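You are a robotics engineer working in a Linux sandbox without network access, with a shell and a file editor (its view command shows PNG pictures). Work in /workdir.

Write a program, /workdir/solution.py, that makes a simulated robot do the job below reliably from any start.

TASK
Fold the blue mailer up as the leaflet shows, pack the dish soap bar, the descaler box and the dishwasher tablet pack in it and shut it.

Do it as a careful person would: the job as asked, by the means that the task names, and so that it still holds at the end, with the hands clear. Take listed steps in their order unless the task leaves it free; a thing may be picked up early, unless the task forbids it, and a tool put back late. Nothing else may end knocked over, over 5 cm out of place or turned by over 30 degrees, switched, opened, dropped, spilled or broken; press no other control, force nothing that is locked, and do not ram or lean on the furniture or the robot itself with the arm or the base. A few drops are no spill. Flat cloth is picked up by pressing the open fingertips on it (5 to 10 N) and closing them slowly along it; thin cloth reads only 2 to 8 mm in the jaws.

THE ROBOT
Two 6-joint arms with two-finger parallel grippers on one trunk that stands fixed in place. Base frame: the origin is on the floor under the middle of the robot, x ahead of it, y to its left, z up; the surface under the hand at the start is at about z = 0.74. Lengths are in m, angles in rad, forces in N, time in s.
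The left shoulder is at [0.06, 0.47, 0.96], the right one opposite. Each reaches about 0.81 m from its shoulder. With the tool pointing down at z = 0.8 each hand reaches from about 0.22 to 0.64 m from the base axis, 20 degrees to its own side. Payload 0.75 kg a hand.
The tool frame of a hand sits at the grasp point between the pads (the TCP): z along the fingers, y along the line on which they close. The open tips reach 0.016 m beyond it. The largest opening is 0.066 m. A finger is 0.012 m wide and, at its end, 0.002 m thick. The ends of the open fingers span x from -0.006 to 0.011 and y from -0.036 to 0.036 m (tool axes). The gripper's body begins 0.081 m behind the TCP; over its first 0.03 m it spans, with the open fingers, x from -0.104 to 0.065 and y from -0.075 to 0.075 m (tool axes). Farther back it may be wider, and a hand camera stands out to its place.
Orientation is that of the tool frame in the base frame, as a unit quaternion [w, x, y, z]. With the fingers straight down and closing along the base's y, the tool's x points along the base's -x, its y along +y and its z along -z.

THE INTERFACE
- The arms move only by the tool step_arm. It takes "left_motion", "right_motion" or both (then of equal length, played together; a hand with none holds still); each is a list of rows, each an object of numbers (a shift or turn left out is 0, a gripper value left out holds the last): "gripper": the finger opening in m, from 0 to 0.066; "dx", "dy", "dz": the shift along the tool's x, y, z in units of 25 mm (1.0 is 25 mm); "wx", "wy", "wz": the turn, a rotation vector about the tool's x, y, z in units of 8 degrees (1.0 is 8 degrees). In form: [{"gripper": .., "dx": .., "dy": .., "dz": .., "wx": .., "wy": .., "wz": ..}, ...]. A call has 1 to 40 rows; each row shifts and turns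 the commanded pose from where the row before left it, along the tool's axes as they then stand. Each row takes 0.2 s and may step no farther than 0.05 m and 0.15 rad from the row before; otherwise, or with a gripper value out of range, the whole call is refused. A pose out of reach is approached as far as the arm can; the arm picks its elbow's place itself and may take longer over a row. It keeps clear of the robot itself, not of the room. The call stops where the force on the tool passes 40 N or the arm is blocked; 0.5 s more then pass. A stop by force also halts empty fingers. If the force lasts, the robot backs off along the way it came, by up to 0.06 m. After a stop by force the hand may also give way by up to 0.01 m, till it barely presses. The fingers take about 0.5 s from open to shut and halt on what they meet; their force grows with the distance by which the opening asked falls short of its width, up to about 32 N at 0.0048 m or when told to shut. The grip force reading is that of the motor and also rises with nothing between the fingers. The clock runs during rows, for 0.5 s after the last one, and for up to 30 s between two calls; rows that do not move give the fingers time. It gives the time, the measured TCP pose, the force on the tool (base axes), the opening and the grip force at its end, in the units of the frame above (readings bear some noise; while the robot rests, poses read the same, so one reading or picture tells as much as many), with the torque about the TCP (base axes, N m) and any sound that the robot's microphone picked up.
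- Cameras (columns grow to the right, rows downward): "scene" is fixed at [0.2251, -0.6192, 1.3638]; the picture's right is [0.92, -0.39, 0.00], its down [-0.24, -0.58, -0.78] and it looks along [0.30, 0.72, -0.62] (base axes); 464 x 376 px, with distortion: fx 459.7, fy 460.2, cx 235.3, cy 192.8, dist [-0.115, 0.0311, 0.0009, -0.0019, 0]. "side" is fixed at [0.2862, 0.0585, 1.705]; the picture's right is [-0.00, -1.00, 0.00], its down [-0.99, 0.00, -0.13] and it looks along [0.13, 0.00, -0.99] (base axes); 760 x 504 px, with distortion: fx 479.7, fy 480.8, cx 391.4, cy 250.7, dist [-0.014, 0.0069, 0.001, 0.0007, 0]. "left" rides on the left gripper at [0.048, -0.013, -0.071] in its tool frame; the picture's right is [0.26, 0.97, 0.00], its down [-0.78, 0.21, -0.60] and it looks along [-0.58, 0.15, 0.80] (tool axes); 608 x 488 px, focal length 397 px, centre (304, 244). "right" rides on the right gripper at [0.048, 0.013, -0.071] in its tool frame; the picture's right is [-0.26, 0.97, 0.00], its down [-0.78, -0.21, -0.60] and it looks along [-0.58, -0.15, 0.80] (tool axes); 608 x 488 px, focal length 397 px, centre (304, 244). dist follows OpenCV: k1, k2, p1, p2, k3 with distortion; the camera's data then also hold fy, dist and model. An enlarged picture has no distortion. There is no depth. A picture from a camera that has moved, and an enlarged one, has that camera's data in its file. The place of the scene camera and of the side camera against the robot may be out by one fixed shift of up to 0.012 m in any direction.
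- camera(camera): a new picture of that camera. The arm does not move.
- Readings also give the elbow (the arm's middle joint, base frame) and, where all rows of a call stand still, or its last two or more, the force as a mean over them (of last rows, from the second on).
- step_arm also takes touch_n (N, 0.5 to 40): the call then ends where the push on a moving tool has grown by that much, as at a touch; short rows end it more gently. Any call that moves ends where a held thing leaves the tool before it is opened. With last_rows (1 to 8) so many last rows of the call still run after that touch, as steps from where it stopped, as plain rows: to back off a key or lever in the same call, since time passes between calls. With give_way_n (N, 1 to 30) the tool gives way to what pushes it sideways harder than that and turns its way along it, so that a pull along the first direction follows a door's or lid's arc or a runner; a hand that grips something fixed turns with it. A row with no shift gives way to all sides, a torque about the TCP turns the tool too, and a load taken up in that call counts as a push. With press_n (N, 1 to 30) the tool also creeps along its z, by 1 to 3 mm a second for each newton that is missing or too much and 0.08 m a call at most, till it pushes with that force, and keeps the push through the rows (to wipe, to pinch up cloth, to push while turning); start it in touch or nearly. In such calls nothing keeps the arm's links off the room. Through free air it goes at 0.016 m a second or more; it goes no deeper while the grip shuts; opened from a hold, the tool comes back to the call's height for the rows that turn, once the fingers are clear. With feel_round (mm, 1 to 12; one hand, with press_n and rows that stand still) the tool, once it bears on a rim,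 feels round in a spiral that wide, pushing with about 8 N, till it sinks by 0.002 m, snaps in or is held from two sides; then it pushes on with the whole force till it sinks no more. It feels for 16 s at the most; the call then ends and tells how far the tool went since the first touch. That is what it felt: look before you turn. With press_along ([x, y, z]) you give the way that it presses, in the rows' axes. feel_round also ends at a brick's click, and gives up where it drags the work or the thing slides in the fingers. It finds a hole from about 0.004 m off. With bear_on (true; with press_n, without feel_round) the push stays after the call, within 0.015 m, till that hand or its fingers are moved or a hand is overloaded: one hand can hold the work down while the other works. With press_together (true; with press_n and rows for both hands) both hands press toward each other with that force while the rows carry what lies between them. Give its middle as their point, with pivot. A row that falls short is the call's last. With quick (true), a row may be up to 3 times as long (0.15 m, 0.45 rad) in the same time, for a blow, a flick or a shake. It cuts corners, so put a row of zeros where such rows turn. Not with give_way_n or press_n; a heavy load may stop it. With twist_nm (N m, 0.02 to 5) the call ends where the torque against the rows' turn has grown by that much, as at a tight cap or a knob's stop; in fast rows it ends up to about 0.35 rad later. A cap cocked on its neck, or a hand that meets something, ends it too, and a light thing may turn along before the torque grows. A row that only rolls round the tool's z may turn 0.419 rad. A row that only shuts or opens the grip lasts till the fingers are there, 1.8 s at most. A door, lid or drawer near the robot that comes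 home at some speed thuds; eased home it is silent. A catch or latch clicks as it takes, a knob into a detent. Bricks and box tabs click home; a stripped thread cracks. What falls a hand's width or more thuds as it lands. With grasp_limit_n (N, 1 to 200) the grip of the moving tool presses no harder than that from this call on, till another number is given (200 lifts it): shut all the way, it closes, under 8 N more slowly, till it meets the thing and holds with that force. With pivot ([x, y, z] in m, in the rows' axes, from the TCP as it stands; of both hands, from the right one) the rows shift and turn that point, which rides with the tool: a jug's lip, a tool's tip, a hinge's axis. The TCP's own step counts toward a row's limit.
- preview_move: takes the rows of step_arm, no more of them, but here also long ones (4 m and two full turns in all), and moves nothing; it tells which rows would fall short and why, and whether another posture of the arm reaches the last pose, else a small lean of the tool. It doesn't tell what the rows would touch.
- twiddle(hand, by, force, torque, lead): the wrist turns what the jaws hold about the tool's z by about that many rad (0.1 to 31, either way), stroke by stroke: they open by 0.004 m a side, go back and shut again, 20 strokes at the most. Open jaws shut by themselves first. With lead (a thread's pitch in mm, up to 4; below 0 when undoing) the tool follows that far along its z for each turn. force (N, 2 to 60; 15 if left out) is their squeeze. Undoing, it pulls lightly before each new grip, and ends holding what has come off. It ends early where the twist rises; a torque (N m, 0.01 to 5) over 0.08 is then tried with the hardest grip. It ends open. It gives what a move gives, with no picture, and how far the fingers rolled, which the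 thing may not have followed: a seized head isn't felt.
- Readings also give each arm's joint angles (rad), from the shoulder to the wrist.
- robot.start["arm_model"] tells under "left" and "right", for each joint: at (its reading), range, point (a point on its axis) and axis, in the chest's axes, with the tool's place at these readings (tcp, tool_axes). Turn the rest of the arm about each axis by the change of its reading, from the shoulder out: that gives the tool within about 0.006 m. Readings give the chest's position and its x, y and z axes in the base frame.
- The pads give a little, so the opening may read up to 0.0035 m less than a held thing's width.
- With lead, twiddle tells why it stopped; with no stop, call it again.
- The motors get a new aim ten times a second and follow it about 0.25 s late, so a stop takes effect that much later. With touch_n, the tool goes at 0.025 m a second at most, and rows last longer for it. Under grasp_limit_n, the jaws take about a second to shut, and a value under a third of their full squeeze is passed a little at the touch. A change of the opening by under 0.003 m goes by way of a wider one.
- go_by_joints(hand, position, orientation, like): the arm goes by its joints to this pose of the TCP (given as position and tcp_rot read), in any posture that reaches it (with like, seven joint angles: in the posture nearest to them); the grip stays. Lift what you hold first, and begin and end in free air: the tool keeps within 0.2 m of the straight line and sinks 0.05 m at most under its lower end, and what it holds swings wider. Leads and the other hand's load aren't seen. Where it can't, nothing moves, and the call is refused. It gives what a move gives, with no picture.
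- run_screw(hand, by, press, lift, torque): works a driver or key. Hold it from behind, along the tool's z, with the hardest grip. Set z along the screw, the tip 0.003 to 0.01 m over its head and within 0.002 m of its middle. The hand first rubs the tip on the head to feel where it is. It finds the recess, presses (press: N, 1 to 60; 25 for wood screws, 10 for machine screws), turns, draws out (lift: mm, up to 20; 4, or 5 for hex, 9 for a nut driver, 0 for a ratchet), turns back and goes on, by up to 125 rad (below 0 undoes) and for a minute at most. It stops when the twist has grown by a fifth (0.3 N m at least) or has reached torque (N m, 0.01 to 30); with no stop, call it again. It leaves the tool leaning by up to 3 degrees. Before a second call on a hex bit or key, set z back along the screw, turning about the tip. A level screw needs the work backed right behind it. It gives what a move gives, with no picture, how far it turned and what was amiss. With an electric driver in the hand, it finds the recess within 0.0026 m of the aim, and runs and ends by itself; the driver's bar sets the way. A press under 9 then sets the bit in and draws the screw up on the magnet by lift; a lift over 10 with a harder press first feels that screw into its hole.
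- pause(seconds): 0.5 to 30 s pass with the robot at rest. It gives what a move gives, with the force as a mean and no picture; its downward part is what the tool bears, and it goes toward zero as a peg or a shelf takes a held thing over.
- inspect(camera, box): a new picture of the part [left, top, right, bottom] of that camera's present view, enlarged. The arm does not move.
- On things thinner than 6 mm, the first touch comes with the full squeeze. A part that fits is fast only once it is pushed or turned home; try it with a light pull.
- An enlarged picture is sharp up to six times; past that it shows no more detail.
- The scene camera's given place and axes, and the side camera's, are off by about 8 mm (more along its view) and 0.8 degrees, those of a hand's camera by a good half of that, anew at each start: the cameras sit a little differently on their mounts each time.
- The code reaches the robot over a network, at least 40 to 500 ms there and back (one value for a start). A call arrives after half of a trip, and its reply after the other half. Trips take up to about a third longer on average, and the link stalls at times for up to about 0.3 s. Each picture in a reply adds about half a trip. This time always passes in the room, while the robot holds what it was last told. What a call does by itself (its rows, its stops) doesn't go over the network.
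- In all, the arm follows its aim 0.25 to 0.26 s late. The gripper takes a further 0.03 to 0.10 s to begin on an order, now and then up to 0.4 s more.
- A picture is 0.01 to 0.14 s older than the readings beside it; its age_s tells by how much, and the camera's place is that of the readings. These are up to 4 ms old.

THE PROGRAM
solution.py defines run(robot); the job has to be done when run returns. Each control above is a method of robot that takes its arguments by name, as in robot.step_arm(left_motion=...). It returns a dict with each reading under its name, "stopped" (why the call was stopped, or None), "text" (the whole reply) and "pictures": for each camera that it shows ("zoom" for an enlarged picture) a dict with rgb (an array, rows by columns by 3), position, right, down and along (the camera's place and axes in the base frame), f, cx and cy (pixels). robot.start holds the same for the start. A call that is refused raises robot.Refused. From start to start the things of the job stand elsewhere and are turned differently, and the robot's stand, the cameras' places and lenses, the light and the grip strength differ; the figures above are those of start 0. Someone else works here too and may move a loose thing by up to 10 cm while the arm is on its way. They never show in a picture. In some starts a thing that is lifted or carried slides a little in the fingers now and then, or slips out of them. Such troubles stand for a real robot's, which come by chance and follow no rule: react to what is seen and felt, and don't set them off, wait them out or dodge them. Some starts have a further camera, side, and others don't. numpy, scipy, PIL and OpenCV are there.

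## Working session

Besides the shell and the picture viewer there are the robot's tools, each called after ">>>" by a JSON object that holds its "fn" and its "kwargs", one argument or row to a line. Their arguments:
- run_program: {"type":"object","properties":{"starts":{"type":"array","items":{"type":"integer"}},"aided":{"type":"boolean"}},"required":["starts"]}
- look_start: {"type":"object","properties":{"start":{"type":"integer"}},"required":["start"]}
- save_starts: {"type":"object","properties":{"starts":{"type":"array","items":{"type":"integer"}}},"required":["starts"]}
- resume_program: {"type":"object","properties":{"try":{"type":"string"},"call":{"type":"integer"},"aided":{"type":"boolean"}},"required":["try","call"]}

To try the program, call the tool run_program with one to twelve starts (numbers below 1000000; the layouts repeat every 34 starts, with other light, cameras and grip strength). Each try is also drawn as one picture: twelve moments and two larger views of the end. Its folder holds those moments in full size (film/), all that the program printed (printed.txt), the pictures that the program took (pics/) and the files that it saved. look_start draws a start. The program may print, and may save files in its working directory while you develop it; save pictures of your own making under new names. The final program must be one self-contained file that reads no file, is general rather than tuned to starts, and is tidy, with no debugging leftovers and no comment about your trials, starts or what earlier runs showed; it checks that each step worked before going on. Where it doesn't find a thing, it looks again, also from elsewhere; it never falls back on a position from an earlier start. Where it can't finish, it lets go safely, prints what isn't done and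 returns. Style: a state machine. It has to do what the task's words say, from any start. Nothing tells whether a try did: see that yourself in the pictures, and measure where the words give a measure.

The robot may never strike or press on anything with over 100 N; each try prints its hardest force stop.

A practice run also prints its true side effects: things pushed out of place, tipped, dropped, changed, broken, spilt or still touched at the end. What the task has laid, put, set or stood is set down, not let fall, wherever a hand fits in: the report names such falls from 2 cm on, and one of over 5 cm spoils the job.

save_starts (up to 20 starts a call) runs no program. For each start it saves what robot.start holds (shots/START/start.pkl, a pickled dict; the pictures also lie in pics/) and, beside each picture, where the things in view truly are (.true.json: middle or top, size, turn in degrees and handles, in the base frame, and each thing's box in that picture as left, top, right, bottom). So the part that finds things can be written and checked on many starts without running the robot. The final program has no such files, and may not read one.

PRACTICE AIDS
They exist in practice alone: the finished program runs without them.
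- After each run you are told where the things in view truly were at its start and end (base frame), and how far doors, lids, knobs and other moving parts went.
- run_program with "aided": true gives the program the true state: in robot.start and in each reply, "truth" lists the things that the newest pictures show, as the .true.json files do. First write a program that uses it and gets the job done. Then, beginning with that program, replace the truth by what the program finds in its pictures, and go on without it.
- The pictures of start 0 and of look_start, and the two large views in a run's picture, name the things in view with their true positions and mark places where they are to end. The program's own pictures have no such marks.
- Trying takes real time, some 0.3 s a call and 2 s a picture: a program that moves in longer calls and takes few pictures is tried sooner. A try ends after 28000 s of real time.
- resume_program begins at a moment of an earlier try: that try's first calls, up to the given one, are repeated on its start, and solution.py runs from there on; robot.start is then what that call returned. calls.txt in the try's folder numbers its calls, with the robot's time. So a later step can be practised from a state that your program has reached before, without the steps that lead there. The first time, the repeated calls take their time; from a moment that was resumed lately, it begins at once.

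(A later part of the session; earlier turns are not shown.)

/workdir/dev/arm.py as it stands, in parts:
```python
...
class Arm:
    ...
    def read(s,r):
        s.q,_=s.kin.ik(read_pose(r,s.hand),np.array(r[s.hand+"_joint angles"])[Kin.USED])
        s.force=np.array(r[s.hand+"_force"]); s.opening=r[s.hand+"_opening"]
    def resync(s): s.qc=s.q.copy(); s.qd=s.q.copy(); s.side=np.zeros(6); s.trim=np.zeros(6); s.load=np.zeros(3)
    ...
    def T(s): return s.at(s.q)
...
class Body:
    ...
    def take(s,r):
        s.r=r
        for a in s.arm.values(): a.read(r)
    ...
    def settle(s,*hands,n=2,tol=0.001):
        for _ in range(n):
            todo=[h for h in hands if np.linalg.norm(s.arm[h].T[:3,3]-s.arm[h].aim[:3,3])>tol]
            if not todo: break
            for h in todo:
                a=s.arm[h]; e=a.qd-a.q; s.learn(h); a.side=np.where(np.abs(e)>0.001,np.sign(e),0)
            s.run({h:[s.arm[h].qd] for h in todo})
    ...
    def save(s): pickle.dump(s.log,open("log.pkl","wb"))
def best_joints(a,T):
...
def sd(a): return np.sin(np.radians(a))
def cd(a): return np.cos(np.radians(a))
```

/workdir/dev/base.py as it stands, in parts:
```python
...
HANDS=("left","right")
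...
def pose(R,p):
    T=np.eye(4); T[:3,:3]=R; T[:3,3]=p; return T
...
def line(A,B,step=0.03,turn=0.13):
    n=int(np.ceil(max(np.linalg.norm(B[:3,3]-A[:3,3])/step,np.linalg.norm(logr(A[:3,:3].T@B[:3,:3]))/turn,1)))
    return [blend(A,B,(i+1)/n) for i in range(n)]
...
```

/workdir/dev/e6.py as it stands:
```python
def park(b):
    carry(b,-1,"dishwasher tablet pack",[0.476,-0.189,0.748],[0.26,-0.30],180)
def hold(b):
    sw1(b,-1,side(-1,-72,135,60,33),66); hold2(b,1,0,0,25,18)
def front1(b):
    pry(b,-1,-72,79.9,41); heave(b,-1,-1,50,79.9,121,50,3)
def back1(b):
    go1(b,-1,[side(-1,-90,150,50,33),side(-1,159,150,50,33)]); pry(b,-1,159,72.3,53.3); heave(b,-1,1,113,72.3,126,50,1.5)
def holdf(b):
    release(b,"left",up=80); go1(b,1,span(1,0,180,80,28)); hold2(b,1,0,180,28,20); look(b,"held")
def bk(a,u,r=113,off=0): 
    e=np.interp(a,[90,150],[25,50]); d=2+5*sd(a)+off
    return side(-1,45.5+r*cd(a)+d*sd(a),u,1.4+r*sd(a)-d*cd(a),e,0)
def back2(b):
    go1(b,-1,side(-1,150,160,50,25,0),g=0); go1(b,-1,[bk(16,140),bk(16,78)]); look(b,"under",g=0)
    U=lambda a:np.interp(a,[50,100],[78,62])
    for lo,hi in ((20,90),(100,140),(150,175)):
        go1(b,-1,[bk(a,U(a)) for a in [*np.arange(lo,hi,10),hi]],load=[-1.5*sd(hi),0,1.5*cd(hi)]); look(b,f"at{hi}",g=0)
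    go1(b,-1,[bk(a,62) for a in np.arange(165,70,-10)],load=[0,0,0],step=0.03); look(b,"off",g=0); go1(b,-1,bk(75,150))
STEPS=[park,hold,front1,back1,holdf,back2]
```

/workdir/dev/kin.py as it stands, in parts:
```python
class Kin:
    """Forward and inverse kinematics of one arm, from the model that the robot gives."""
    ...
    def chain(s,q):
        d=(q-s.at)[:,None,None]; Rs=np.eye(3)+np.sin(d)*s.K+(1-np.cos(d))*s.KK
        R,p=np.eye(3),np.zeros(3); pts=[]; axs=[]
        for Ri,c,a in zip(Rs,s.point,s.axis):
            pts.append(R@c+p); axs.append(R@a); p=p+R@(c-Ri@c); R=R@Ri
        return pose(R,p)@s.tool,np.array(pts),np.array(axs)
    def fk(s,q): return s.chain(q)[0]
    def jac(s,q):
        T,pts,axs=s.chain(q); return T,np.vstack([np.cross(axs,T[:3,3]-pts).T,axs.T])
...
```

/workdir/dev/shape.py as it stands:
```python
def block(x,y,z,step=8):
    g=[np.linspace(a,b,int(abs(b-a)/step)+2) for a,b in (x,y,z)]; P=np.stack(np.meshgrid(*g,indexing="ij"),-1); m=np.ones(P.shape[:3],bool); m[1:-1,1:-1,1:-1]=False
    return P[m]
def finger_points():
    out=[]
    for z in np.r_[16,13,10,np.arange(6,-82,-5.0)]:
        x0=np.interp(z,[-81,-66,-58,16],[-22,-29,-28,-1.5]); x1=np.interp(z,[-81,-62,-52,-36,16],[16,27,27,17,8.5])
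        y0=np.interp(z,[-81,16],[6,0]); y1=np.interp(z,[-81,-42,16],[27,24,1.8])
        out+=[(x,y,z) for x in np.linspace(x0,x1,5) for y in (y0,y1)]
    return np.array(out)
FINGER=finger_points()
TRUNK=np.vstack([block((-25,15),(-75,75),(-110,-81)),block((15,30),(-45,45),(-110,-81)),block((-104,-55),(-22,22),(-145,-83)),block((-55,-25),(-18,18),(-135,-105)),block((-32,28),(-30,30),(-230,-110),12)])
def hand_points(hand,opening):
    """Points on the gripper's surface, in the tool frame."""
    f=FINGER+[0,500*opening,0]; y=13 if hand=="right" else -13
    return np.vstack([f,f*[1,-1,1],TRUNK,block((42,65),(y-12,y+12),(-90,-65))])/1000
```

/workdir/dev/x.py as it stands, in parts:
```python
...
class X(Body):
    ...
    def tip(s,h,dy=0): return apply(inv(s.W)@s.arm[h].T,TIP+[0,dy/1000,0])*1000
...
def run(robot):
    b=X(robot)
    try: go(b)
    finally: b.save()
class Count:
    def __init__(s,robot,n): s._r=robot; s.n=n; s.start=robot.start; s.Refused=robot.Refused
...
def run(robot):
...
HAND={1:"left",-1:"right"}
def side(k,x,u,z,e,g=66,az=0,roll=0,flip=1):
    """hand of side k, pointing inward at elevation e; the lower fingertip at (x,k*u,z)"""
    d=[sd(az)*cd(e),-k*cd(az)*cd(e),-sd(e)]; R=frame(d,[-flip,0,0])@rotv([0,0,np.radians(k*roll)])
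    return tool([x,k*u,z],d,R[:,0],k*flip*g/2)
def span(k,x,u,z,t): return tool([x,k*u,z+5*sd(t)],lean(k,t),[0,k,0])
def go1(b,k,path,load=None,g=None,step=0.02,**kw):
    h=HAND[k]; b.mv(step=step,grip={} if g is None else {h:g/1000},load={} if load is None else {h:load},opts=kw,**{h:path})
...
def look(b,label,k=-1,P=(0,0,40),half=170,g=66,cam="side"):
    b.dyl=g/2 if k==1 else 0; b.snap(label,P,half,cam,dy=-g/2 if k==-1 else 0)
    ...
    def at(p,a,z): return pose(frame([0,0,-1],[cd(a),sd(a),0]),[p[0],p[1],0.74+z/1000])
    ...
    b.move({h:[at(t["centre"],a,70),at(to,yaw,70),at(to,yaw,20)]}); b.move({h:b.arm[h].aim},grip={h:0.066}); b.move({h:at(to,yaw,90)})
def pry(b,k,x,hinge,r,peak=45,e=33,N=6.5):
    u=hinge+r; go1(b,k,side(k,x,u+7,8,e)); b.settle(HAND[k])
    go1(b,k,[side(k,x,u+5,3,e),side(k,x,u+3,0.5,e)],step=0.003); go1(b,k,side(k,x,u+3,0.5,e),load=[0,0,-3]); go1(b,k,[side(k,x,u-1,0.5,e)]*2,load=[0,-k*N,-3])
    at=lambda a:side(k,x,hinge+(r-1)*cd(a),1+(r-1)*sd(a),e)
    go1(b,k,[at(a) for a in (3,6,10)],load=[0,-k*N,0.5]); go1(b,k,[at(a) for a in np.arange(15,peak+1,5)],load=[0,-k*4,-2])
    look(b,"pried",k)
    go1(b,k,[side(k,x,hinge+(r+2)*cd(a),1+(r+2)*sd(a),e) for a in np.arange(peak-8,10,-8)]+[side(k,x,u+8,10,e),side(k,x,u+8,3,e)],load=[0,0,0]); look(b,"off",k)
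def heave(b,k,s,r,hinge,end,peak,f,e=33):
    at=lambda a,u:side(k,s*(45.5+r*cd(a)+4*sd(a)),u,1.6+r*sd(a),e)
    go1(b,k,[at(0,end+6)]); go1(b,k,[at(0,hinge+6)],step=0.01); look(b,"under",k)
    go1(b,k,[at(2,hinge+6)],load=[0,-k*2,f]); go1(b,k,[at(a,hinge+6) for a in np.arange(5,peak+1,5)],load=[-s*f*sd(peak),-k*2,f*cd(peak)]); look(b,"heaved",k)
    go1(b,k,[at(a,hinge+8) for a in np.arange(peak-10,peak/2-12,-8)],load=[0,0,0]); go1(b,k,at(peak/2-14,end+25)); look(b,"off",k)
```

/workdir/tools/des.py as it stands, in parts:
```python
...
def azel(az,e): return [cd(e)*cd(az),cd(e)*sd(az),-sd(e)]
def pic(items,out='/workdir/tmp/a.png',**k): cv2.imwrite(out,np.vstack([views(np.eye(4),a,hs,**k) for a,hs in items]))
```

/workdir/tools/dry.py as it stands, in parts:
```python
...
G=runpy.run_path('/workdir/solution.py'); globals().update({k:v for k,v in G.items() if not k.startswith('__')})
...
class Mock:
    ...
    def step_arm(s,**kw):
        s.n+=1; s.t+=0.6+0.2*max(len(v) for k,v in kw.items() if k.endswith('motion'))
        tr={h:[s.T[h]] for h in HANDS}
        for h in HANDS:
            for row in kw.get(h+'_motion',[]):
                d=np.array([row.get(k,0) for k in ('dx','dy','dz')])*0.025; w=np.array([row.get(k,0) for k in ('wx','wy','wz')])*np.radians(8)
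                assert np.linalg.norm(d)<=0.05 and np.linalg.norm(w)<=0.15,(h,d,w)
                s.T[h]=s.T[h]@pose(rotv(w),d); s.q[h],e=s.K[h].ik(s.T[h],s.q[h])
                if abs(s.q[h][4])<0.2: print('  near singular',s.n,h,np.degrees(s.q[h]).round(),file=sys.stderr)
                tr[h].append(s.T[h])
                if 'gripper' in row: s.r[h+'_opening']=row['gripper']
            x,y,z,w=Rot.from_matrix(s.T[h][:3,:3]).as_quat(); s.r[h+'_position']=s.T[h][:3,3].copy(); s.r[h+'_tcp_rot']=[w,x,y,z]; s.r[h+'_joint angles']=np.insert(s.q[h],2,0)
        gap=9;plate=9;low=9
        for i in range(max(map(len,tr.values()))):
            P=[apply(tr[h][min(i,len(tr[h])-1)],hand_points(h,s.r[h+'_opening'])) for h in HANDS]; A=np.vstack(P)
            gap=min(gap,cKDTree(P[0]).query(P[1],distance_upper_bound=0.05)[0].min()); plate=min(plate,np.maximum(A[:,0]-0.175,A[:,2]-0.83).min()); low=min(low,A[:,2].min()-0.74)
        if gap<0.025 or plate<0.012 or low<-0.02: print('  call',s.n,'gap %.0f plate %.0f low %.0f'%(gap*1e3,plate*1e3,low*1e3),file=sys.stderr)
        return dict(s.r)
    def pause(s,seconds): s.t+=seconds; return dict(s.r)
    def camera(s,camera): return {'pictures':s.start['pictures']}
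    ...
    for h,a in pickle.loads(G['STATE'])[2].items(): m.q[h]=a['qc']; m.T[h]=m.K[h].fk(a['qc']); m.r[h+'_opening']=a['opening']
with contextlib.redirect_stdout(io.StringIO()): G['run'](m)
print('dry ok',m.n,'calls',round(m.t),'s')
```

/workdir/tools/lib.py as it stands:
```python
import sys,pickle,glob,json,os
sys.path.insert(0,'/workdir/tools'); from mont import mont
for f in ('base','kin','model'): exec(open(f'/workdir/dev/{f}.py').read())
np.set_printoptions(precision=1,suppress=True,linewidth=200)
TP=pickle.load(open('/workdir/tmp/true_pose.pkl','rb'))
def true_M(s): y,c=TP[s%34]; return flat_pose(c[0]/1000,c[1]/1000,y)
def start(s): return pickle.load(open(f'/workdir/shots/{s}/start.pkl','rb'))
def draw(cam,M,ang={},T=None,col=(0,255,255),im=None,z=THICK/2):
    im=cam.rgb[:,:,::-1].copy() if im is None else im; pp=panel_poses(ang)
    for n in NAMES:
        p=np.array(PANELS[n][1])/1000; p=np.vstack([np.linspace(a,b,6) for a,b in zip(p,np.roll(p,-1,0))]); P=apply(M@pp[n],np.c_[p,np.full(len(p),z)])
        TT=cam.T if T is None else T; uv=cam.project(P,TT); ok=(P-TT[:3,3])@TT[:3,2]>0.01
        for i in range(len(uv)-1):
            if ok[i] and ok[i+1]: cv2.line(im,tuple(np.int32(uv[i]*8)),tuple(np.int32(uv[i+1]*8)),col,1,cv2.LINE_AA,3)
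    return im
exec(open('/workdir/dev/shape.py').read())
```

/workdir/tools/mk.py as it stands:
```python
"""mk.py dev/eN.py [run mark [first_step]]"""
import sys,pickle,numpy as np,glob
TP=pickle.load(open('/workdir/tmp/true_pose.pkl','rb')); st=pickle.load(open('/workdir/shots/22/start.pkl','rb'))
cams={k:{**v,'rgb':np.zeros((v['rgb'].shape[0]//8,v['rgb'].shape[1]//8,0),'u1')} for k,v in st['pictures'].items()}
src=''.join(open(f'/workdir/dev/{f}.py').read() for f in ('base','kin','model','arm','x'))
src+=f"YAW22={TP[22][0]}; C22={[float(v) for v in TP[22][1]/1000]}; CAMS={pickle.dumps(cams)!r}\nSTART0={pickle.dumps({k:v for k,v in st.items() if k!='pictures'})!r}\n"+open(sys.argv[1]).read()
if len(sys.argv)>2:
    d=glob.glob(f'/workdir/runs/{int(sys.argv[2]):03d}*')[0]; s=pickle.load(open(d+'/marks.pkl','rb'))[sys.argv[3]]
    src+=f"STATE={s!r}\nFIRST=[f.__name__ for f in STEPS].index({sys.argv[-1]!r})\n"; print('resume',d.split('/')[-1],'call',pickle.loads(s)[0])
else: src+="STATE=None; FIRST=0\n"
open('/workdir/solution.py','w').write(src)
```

```bash
cd /workdir && python3 - <<'E'
s=open('dev/x.py').read()
a=s.index("def pry("); z=s.index("def heave(")
s=s[:a]+'''def pry(b,k,x,hinge,r,peak=35,e=45,N=8):
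    h=HAND[k]; u=hinge+r; tip=lambda:b.tip(h,k*33)*[1,k,1]; go1(b,k,side(k,x,u+7,8,e)); b.settle(h)
    for attempt in range(4):
        go1(b,k,[side(k,x,u+5,3,e),side(k,x,u+3,0.5,e)],step=0.003); go1(b,k,side(k,x,u+3,0.5,e),load=[0,0,-3]); go1(b,k,[side(k,x,u,0.5,e)]*2,load=[0,-k*N,-3])
        p=tip(); f=b.arm[h].force; at=lambda a:side(k,p[0],p[1]-r+r*cd(a),0.8+r*sd(a),e)
        go1(b,k,[at(peak*i/4) for i in (1,2,3,4)],load=[0,-k*N*0.9,-N*0.3]); p1=tip(); f1=b.arm[h].force
        look(b,"pried",k)
        go1(b,k,[side(k,x,u+4,r*sd(peak)*0.7,e),side(k,x,u+8,8,e),side(k,x,u+6,1.6,e)],load=[0,0,0])
        go1(b,k,side(k,x,u-6,1.6,e),step=0.004); p2=tip(); print("  push",p,f,"top",p1,f1,"probe",p2,b.arm[h].force)
        if p2[1]<u-3: return
        go1(b,k,side(k,x,u+7,6,e))
    raise RuntimeError("no lift")
'''+s[z:]
s=s.replace("go1(b,k,[at(0,end+6)]); go1(b,k,[at(0,hinge+6)],step=0.01)","go1(b,k,[at(0,end-10)]); go1(b,k,[at(0,hinge+7)],step=0.01)")
s=s.replace("""    finally:
        b.save()""","""    except RuntimeError as e: print("ERR",e)
    finally:
        b.save()""")
open('dev/x.py','w').write(s)
s=open('tools/dry.py').read()
s=s.replace("with contextlib.redirect_stdout(io.StringIO()): G['run'](m)","o=io.StringIO()\nwith contextlib.redirect_stdout(o): G['run'](m)\nprint(*[l for l in o.getvalue().split('\\n') if l.startswith('ERR')])")
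s=s.replace("if gap<0.025 or plate<0.012 or low<-0.02:","if gap<0.02 or plate<0.012:")
open('tools/dry.py','w').write(s)
E
python3 tools/mk.py dev/e6.py 16 front1 && python3 tools/dry.py 2>&1 | tail
```

```text
resume 016_start22 call 22
  call 13 gap 14 plate 33 low -28
  call 14 gap 14 plate 31 low -28

dry ok 46 calls 64 s
```

>>> {"fn": "resume_program", "kwargs": {
  "try": "016_start22",
  "call": 22,
  "aided": true
}}

```text
start 22: the program ran to its end; ended at 98 s after 60 calls; force stops 0; side effects: parcel left inner is still touched; picture: runs/019_start22/film.png
truly, at the start (base frame, m): blue mailer middle [0.305, 0.025, 0.741], turned -91.0 degrees; dish soap bar middle [0.287, 0.337, 0.749], turned -31.0 degrees; blue mailer inside top [0.309, 0.025, 0.743], turned -91.0 degrees; descaler box middle [0.521, 0.192, 0.748], turned -110.0 degrees; dishwasher tablet pack middle [0.476, -0.189, 0.748], turned -54.0 degrees; vent tube middle [0.442, 0.425, 0.8], turned -90.0 degrees; vent tube middle [0.372, 0.425, 0.8], turned -90.0 degrees; vent tube middle [0.512, 0.425, 0.8], turned -90.0 degrees; blue mailer right wall top middle [0.303, -0.125, 0.741], turned to -0.0 degrees (shut 90.0, open 0.0); blue mailer right outer wall middle [0.304, -0.09, 0.741], turned to -0.0 degrees (shut 90.0, open 0.0); blue mailer right back ear middle [0.379, -0.075, 0.741], turned to 0.0 degrees (shut 90.0, open 0.0); blue mailer right inner wall middle [0.303, -0.159, 0.741], turned to -0.0 degrees (shut 90.0, open 0.0); blue mailer right front ear middle [0.229, -0.074, 0.741], turned to -0.0 degrees (shut 90.0, open 0.0); blue mailer right lid wing middle [0.456, -0.071, 0.741], turned to 0.0 degrees (shut 90.0, open 0.0); blue mailer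 back wall middle [0.382, 0.024, 0.741], turned to -0.0 degrees (shut 90.0, open 0.0); blue mailer front wall middle [0.228, 0.026, 0.741], turned to 0.0 degrees (shut 90.0, open 0.0)
truly, at the end (base frame, m): blue mailer middle [0.362, 0.005, 0.742], turned -88.0 degrees; dish soap bar middle [0.287, 0.337, 0.749], turned -31.0 degrees; blue mailer inside top [0.366, 0.005, 0.743], turned -88.0 degrees; descaler box middle [0.521, 0.192, 0.748], turned -110.0 degrees; dishwasher tablet pack middle [0.261, -0.299, 0.748], turned 0.0 degrees; blue mailer left inner wall middle [0.355, 0.189, 0.741], turned to 0.5 degrees (shut 90.0, open 0.0); blue mailer left wall top middle [0.356, 0.155, 0.741], turned to -0.4 degrees (shut 90.0, open 0.0); blue mailer left outer wall middle [0.358, 0.12, 0.742], turned to -0.1 degrees (shut 90.0, open 0.0); blue mailer left back ear middle [0.434, 0.108, 0.742], turned to 0.2 degrees (shut 90.0, open 0.0); blue mailer left front ear middle [0.283, 0.102, 0.742], turned to 0.3 degrees (shut 90.0, open 0.0); blue mailer right back ear middle [0.441, -0.091, 0.742], turned to 0.1 degrees (shut 90.0, open 0.0); blue mailer right inner wall middle [0.369, -0.179, 0.742], turned to -0.0 degrees (shut 90.0, open 0.0); blue mailer right wall top middle [0.368, -0.145, 0.742], turned to 0.2 degrees (shut 90.0, open 0.0); blue mailer right outer wall middle [0.367, -0.11, 0.742], turned to 0.4 degrees (shut 90.0, open 0.0); blue mailer right lid wing middle [0.517, -0.084, 0.742], turned to 0.5 degrees (shut 90.0, open 0.0); blue mailer left lid wing middle [0.51, 0.106, 0.742], turned to 0.1 degrees (shut 90.0, open 0.0)
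truly, parts that move: blue mailer right wall top turns from 90 (shut) to 0 (open) degrees: -0 at the start, -0 to 0.3 on the way, 0.2 at the end; blue mailer right outer wall turns from 90 (shut) to 0 (open) degrees: -0 at the start, -0 to 0.5 on the way, 0.4 at the end; blue mailer right back ear turns from 90 (shut) to 0 (open) degrees: 0 at the start, 0 to 0.1 on the way, 0.1 at the end; blue mailer right inner wall turns from 90 (shut) to 0 (open) degrees: -0 at the start, -0 to -0 on the way, -0 at the end; blue mailer right front ear turns from 90 (shut) to 0 (open) degrees: -0 at the start, -0.1 to 78.7 on the way, 28.6 at the end; blue mailer right lid wing turns from 90 (shut) to 0 (open) degrees: 0 at the start, 0 to 0.8 on the way, 0.5 at the end; blue mailer back wall turns from 90 (shut) to 0 (open) degrees: -0 at the start, -0 to -0 on the way, -0 at the end; blue mailer front wall turns from 90 (shut) to 0 (open) degrees: 0 at the start, 0 to 2.8 on the way, 0.3 at the end
pried L 2 -1 6 / 1 0 21 R -74 -110 23 / -1 -12 4 | M[0 2 1] y0 t0 Rfront ear=34
  push [-73.7 116.8   0.5] [ -2.1 -13.    9.1] top [-74.2 109.5  23.4] [ -0.8 -11.9   3.5] probe [-69.8 114.1   2.3] [-2.1 -3.6  2. ]
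under L 2 -1 6 / 1 -1 20 R -93 -88 1 / -2 -3 2 | M[0 2 1] y0 t0 Rfront ear=22
heaved L 2 -1 6 / 1 -1 19 R -71 -85 42 / -2 -2 -3 | M[0 2 1] y0 t0 Rfront ear=79 front=3
off L 2 -1 6 / 1 -1 21 R -95 -144 11 / 2 2 -3 | M[0 2 1] y0 t0 Rfront ear=28
pried L 0 0 5 / -0 1 23 R 112 -50 32 / 0 -1 -2 | M[-2  5  1] y2 t0 Rfront ear=29
  push [141.   93.8   7.8] [-2.9 -1.3  0.5] top [111.8  49.6  32.3] [ 0.1 -0.6 -1.9] probe [160.7 119.3   5.9] [-4.2 -3.2  2.1]
under L 0 0 5 / -2 1 21 R 159 -80 6 / -6 -2 1 | M[-2  5  1] y2 t0 Rfront ear=29
heaved L 0 0 5 / -0 0 22 R 111 -64 92 / 5 2 -1 | M[-2  5  1] y2 t0 Rfront ear=29
off L 0 0 5 / -0 1 22 R 157 -152 22 / 4 2 -2 | M[-2  5  1] y2 t0 Rfront ear=29
held L 2 178 6 / 1 -4 21 R 156 -152 23 / 3 2 -3 | M[-2  3  2] y2 t0
under L 2 178 6 / -0 -3 22 R 156 -77 35 / -4 -2 2 | M[-2  3  2] y2 t0
at90 L 2 178 6 / -0 -1 22 R 46 -61 116 / 3 1 -2 | M[-2  3  2] y2 t0
at140 L 2 178 6 / 1 -2 22 R -42 -64 80 / 3 3 -2 | M[-2  3  2] y2 t0 Rfront ear=29
at175 L 2 178 6 / 0 -2 22 R -64 -64 18 / 0 -0 1 | M[-2  3  2] y2 t0 Rfront ear=29
off L 2 178 6 / -0 -2 22 R 82 -63 114 / -4 -2 2 | M[-2  3  2] y2 t0
marks {'front1': 22, 'back1': 41, 'holdf': 61, 'back2': 70, 'end': 82}
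```

```bash
cd /workdir && cat > tmp/t.py <<'E'
exec(open('/workdir/tools/des.py').read())
np.set_printoptions(precision=2,suppress=True,linewidth=200)
L=[l for l in pickle.load(open('runs/019_start22/log.pkl','rb')) if 'r' in l]
K=ARM['right'].kin; prev=None
for i,l in enumerate(L):
    q,qd,qc=l['q']['right']; T,J=K.jac(q); r=l['r']; tau=J.T@np.r_[r['right_force'],r['right_moment']]
    if prev is not None and 14<=i<=34: print(i,'mv',np.degrees(q-prev).round(1),'c-q',np.degrees(qc-q),'d-q',np.degrees(qd-q),'tau',-tau)
    prev=q
print(np.degrees(q))
E
python3 tmp/t.py
```

```text
14 mv [-8.5 -1.2  7.7 -4.9  5.6 -6.2] c-q [-0.35 -0.44  0.95  0.47  0.19 -1.08] d-q [-0.11 -0.06  0.31  0.14  0.04 -0.25] tau [ 0.3  -0.6   0.71 -0.36  0.39 -0.09]
15 mv [-17.5  17.7 -56.1 -45.    7.7  48.8] c-q [-0.47  0.16 -0.35 -0.68 -0.1   0.09] d-q [-0.23 -0.57  0.01 -1.01 -0.25  0.33] tau [-0.97  0.11 -0.97  0.27 -0.86  0.03]
16 mv [  5.4   4.4  -6.7 -13.6  -7.3  12.8] c-q [ 0.1   0.08 -0.14 -0.66 -0.5   0.31] d-q [-0.26 -0.64  0.22 -1.   -0.15  0.54] tau [-0.87 -0.57 -1.37  0.28 -0.87  0.03]
17 mv [-0.2  0.   0.2 -0.8 -0.3  0.4] c-q [-0.5  -1.54  0.87 -0.66 -0.33  0.31] d-q [-0.05 -0.65  0.05 -0.2   0.14  0.12] tau [ 0.63 -0.64  0.74 -0.09  0.87  0.02]
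18 mv [-0.  -0.4  0.2 -0.6  0.6  0.8] c-q [-0.22 -1.67  0.24 -0.19 -0.34 -0.35] d-q [-0.03 -0.26 -0.11  0.43 -0.48 -0.64] tau [ 0.32 -1.09 -0.15  0.12  0.43 -0.02]
19 mv [ 0.4  0.5 -1.   0.8 -1.  -0.5] c-q [ 0.11  0.09 -0.02  0.09 -0.36 -0.57] d-q [ 0.    0.41  0.12  0.01  0.   -0.34] tau [-1.06 -0.1  -1.    0.13 -0.85  0.  ]
20 mv [-0.   0.3  0.1 -0.8 -0.3 -0.2] c-q [ 0.12  0.21  0.11 -0.64 -0.19 -0.37] d-q [ 0.01  0.15  0.02  0.76  0.27 -0.13] tau [ 0.03  1.03 -0.06 -0.07 -0.46 -0.06]
21 mv [ 3.6  0.1 -0.6  2.7  0.2  0.7] c-q [ 1.63  0.19  0.03  0.31 -0.25 -0.12] d-q [-3.25  0.26  0.22 -1.99 -0.03 -0.41] tau [-0.58 -0.22 -0.78  0.28 -0.49  0.09]
22 mv [ 5.7 -2.7 -0.2 -1.9 -1.3  7. ] c-q [ 0.26 -1.53 -0.1  -0.04 -0.05 -0.2 ] d-q [-3.97 -0.3   0.13 -1.83 -0.24 -0.49] tau [ 0.32 -1.09 -0.62  0.29  0.13  0.05]
23 mv [-9.1  1.7  1.6  0.5  1.4 -8. ] c-q [-0.43  0.35 -0.41 -0.37 -0.3  -0.47] d-q [-0.47  0.66 -0.27 -0.45  0.06 -0.16] tau [ 0.11  0.23 -0.87  0.15 -0.69 -0.05]
24 mv [ 0.6  1.3 -2.4 -0.9  0.2  1.7] c-q [ 0.24 -0.06  0.16 -0.61 -0.78  0.15] d-q [ 0.13  0.25  0.31  0.01 -0.42 -0.14] tau [-0.07  0.29 -0.98  0.23 -0.84  0.01]
25 mv [ -2.8   1.7   3.6  17.2   3.9 -16.2] c-q [-0.64  0.15  0.81 -0.19  0.16 -0.42] d-q [-0.15  0.47 -0.05 -0.27  0.03 -0.11] tau [ 0.59  0.87  0.87 -0.26  0.35 -0.  ]
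26 mv [ 3.5  2.5 -5.8 -1.4 -1.6  5.4] c-q [ 0.17  0.08  0.15  0.12 -0.7  -0.69] d-q [ 0.07  0.39  0.3   0.74 -0.34 -0.98] tau [-1.47 -0.46 -1.49  0.42 -1.16  0.05]
27 mv [ 1.4 -0.  -0.1  1.1 -0.3  0.1] c-q [ 0.01 -1.67  0.17  0.4  -0.08 -0.27] d-q [-1.28 -0.03  0.4  -0.6   0.02 -0.56] tau [ 0.27 -1.73 -1.04  0.51  0.21  0.06]
28 mv [  2.2 -15.6  13.4  -1.   -0.5   3.3] c-q [ 0.19 -1.58  1.21  0.54 -0.27 -0.79] d-q [-1.59 -0.05  0.43 -0.58 -0.24 -0.5 ] tau [ 1.22 -0.2   1.17 -0.26  0.97  0.04]
29 mv [ -3.6  10.9 -10.2  -0.8   1.5  -1.8] c-q [-0.38  0.21 -0.36  0.1  -0.33 -0.43] d-q [ 0.11  0.52 -0.22  0.02 -0.47 -0.12] tau [-0.92  0.47 -0.67  0.15 -0.91 -0.01]
30 mv [-7.6 -1.9  7.9  0.7  4.  -8.6] c-q [-0.27 -1.75  0.98 -0.89 -0.27 -0.43] d-q [ 0.22 -0.34  0.12 -0.31 -0.41 -0.12] tau [ 0.37 -0.34  0.86 -0.34  0.83 -0.05]
31 mv [ 0.  -0.1  0.3  0.1 -0.  -0.3] c-q [-0.28 -1.64  0.7  -0.96 -0.27 -0.17] d-q [ 0.21 -0.22 -0.15 -0.39 -0.4   0.14] tau [ 0.34 -0.51  0.71 -0.31  0.81 -0.07]
32 mv [-0. -0.  0.  0.  0. -0.] c-q [-0.27 -1.61  0.66 -0.97 -0.27 -0.15] d-q [ 0.22 -0.19 -0.2  -0.39 -0.41  0.16] tau [ 0.51 -0.72  0.54 -0.2   0.83 -0.06]
33 mv [-0.  -0.1  0.1 -0.   0.  -0. ] c-q [-0.26 -1.54  0.6  -0.96 -0.28 -0.14] d-q [ 0.24 -0.13 -0.26 -0.38 -0.42  0.16] tau [ 0.64 -0.82  0.42 -0.09  0.82 -0.02]
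34 mv [ 0. -0.  0. -0.  0.  0.] c-q [-0.26 -1.53  0.59 -0.95 -0.28 -0.16] d-q [ 0.24 -0.12 -0.26 -0.38 -0.42  0.15] tau [ 0.97 -0.2   0.74 -0.23  0.81 -0.03]
[ 18.05  34.86 104.94  84.77  60.18 -39.99]
```

```bash
cd /workdir && cat > tmp/t.py <<'E'
exec(open('/workdir/tools/des.py').read())
np.set_printoptions(precision=2,suppress=True,linewidth=200)
import matplotlib; matplotlib.use('Agg'); import matplotlib.pyplot as plt
fig,ax=plt.subplots(2,6,figsize=(18,7))
for hi,h in enumerate(HANDS):
    K=ARM[h].kin; D=[]
    for d in sorted(glob.glob('runs/0*_start22')):
        if not os.path.exists(d+'/log.pkl'): continue
        L=[l for l in pickle.load(open(d+'/log.pkl','rb')) if 'r' in l and 'q' in l]
        for a,l in zip(L,L[1:]):
            q,qd,qc=l['q'][h]; r=l['r']; T,pts,axs=K.chain(q)
            if T[2,3]<0.762 or np.linalg.norm(r[h+'_force'])>7: continue
            g=lambda j,P,m: m*9.8*np.cross(P-pts[j],[0,0,-1])@axs[j]
            tg=[0,g(1,pts[2],1.2)+g(1,pts[4],1.0)+g(1,(pts[4]+T[:3,3])/2,0.9)]+[g(2,pts[4],0.6)+g(2,(pts[4]+T[:3,3])/2,0.9)]+[g(j,(pts[4]+T[:3,3])/2,0.9) for j in (3,4,5)]
            tg[0]=np.hypot(*(T[:2,3]-pts[0][:2]))
            D.append((np.degrees(q-a['q'][h][0]),np.degrees(qc-q),tg))
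    D=np.array(D)
    for j in range(6):
        m=np.abs(D[:,0,j])>0.3; ax[hi,j].scatter(D[m,2,j],D[m,1,j],c=np.where(D[m,0,j]>0,'r','b'),s=10); ax[hi,j].set_title(f'{h} {j}'); ax[hi,j].grid()
plt.tight_layout(); plt.savefig('tmp/a.png',dpi=80)
E
python3 tmp/t.py
```

```text
Traceback (most recent call last):
  File "/workdir/tmp/t.py", line 3, in <module>
    import matplotlib; matplotlib.use('Agg'); import matplotlib.pyplot as plt
    ^^^^^^^^^^^^^^^^^
ModuleNotFoundError: No module named 'matplotlib'
```

```bash
cd /workdir && cat > tools/plot.py <<'E'
import cv2,numpy as np
def scatter(x,y,col,title='',w=260,h=260,yr=None):
    im=np.full((h,w,3),255,'u1'); x=np.asarray(x,float); y=np.asarray(y,float)
    if len(x)==0: return im
    x0,x1=x.min(),x.max()+1e-6; y0,y1=yr or (y.min(),y.max()+1e-6); fx=lambda v:int(30+(v-x0)/(x1-x0)*(w-40)); fy=lambda v:int(h-20-(v-y0)/(y1-y0)*(h-40))
    for v in np.linspace(y0,y1,5): cv2.line(im,(30,fy(v)),(w,fy(v)),(220,220,220)); cv2.putText(im,'%.1f'%v,(0,fy(v)+3),0,0.35,(0,0,0))
    for v in np.linspace(x0,x1,4): cv2.putText(im,'%.2f'%v,(fx(v)-18,h-4),0,0.35,(0,0,0))
    for a,b,c in zip(x,y,col): cv2.circle(im,(fx(a),fy(b)),2,c,-1)
    cv2.putText(im,title,(35,12),0,0.45,(0,0,0)); return im
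E
python3 - <<'E'
s=open('tmp/t.py').read()
s=s.replace("import matplotlib; matplotlib.use('Agg'); import matplotlib.pyplot as plt\nfig,ax=plt.subplots(2,6,figsize=(18,7))","from plot import scatter; ims=[]")
s=s[:s.index("        m=np.abs")]+"        m=np.abs(D[:,0,j])>0.3; ims.append(scatter(D[m,2,j],D[m,1,j],[(0,0,255) if v>0 else (255,0,0) for v in D[m,0,j]],f'{h} {j}',yr=(-2,2)))\ncv2.imwrite('tmp/a.png',np.vstack([np.hstack(ims[:6]),np.hstack(ims[6:])]))\n"
open('tmp/t.py','w').write(s)
E
python3 tmp/t.py
```

```text
(no output)
```

View /workdir/tmp/a.png

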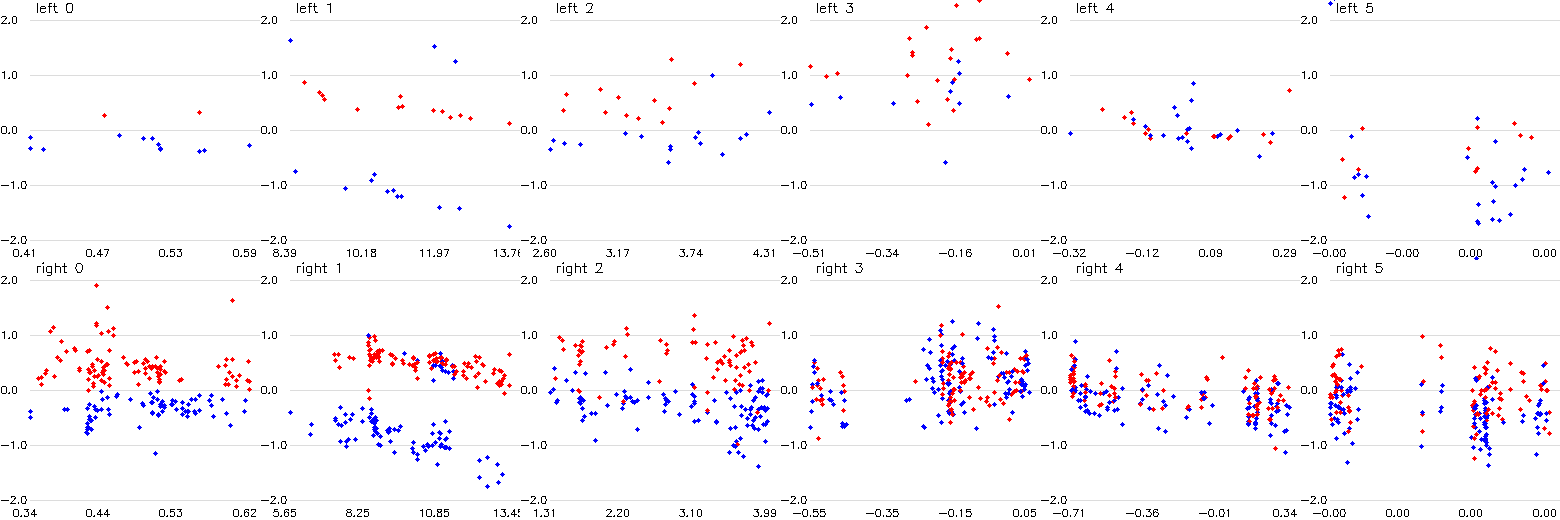

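```bash
cd /workdir && cat > dev/e8.py <<'E'
def anchor(b,h,q):
    T=b.arm[h].kin.fk(q); x,y,z,w=Rot.from_matrix(T[:3,:3]).as_quat()
    b.take(b.robot.go_by_joints(hand=h,position=list(map(float,T[:3,3])),orientation=[w,x,y,z],like=list(map(float,np.insert(q,2,0)))))
    a=b.arm[h]; a.resync(); a.qc=q.copy(); a.qd=q.copy()
def test(b):
    global LAG
    LAG=LAG*0; b.W=pose(np.eye(3),[0.36,0,0.74]); rng=np.random.default_rng(0); out=[]
    C=[side(1,0,120,150,85),side(1,-80,120,110,40),side(1,150,120,110,35),side(1,150,150,130,80),side(1,0,200,150,45,flip=-1),span(1,0,110,110,25),side(1,-60,110,130,75,flip=-1),side(1,50,110,160,15)]
    S=np.diag([1,-1,1,1.]); S2=np.diag([1,-1,1,1.])
    for i,T in enumerate(C):
        q={"left":best_joints(b.arm["left"],b.W@T),"right":best_joints(b.arm["right"],b.W@S@T@S2)}
        if i==0:
            for h in HANDS: anchor(b,h,q[h])
            if hasattr(b.robot._r,"preview_move"): print(b.robot.preview_move(left_motion=[{"dx":0.0}])); print(b.r["text"]); print({k:v for k,v in b.r.items() if k.startswith("left")})
        else: b.run({h:[q[h]] for h in HANDS})
        s=rng.choice([-1,1],6)
        for j,m in enumerate((s,-s,s*[1,-1,1,-1,1,-1],-s*[1,-1,1,-1,1,-1])):
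            if j%2==0: b.run({h:[q[h]-0.03*m] for h in HANDS})
            b.run({h:[q[h]+0.03*m*u for u in ((1,) if j<2 else (-0.6,-0.2,0.2,0.6,1))] for h in HANDS})
            out.append({h:(m,b.arm[h].q,b.arm[h].qc,np.array(b.r[h+"_joint angles"])[Kin.USED],b.r[h+"_force"],b.r[h+"_moment"]) for h in HANDS})
    pickle.dump(out,open("id.pkl","wb"))
STEPS=[test]
E
python3 - <<'E'
s=open('/workdir/tools/dry.py').read()
s=s.replace("    def pause(","""    def go_by_joints(s,hand,position,orientation,like=None):
        w,x,y,z=orientation; s.T[hand]=pose(Rot.from_quat([x,y,z,w]).as_matrix(),position); s.q[hand]=np.array(like)[Kin.USED]; return s.step_arm(**{hand+'_motion':[{}]})
    def pause(""")
open('/workdir/tools/dry.py','w').write(s)
E
python3 tools/mk.py dev/e8.py && python3 tools/dry.py 2>&1 | tail
```

```text
dry ok 58 calls 95 s
```

```bash
cd /workdir; ls; ls dev tools runs; wc -l dev/*.py tools/*.py
```

```text
dev
pics
runs
shots
solution.py
start0
tmp
tools
dev:
arm.py
base.py
e1.py
e2.py
e3.py
e4.py
e5.py
e6.py
e7.py
e8.py
kin.py
model.py
shape.py
x.py

runs:
003_start0
004_start22
005_start22
006_start12
006_start22
007_start22
008_start22
009_start22
010_start22
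011_start22
012_start22
013_start22
014_start22
015_start22
016_start22
017_start22
018_start22
019_start22

tools:
des.py
dry.py
geo.py
lib.py
mk.py
mont.py
ov.py
plot.py
show.py
  107 dev/arm.py
   47 dev/base.py
   15 dev/e1.py
    9 dev/e2.py
   11 dev/e3.py
   20 dev/e4.py
   17 dev/e5.py
   20 dev/e6.py
   19 dev/e7.py
   22 dev/e8.py
   27 dev/kin.py
   83 dev/model.py
   16 dev/shape.py
   96 dev/x.py
   27 tools/des.py
   39 tools/dry.py
   21 tools/geo.py
   16 tools/lib.py
   11 tools/mk.py
   14 tools/mont.py
   16 tools/ov.py
    9 tools/plot.py
    8 tools/show.py
  670 total
```

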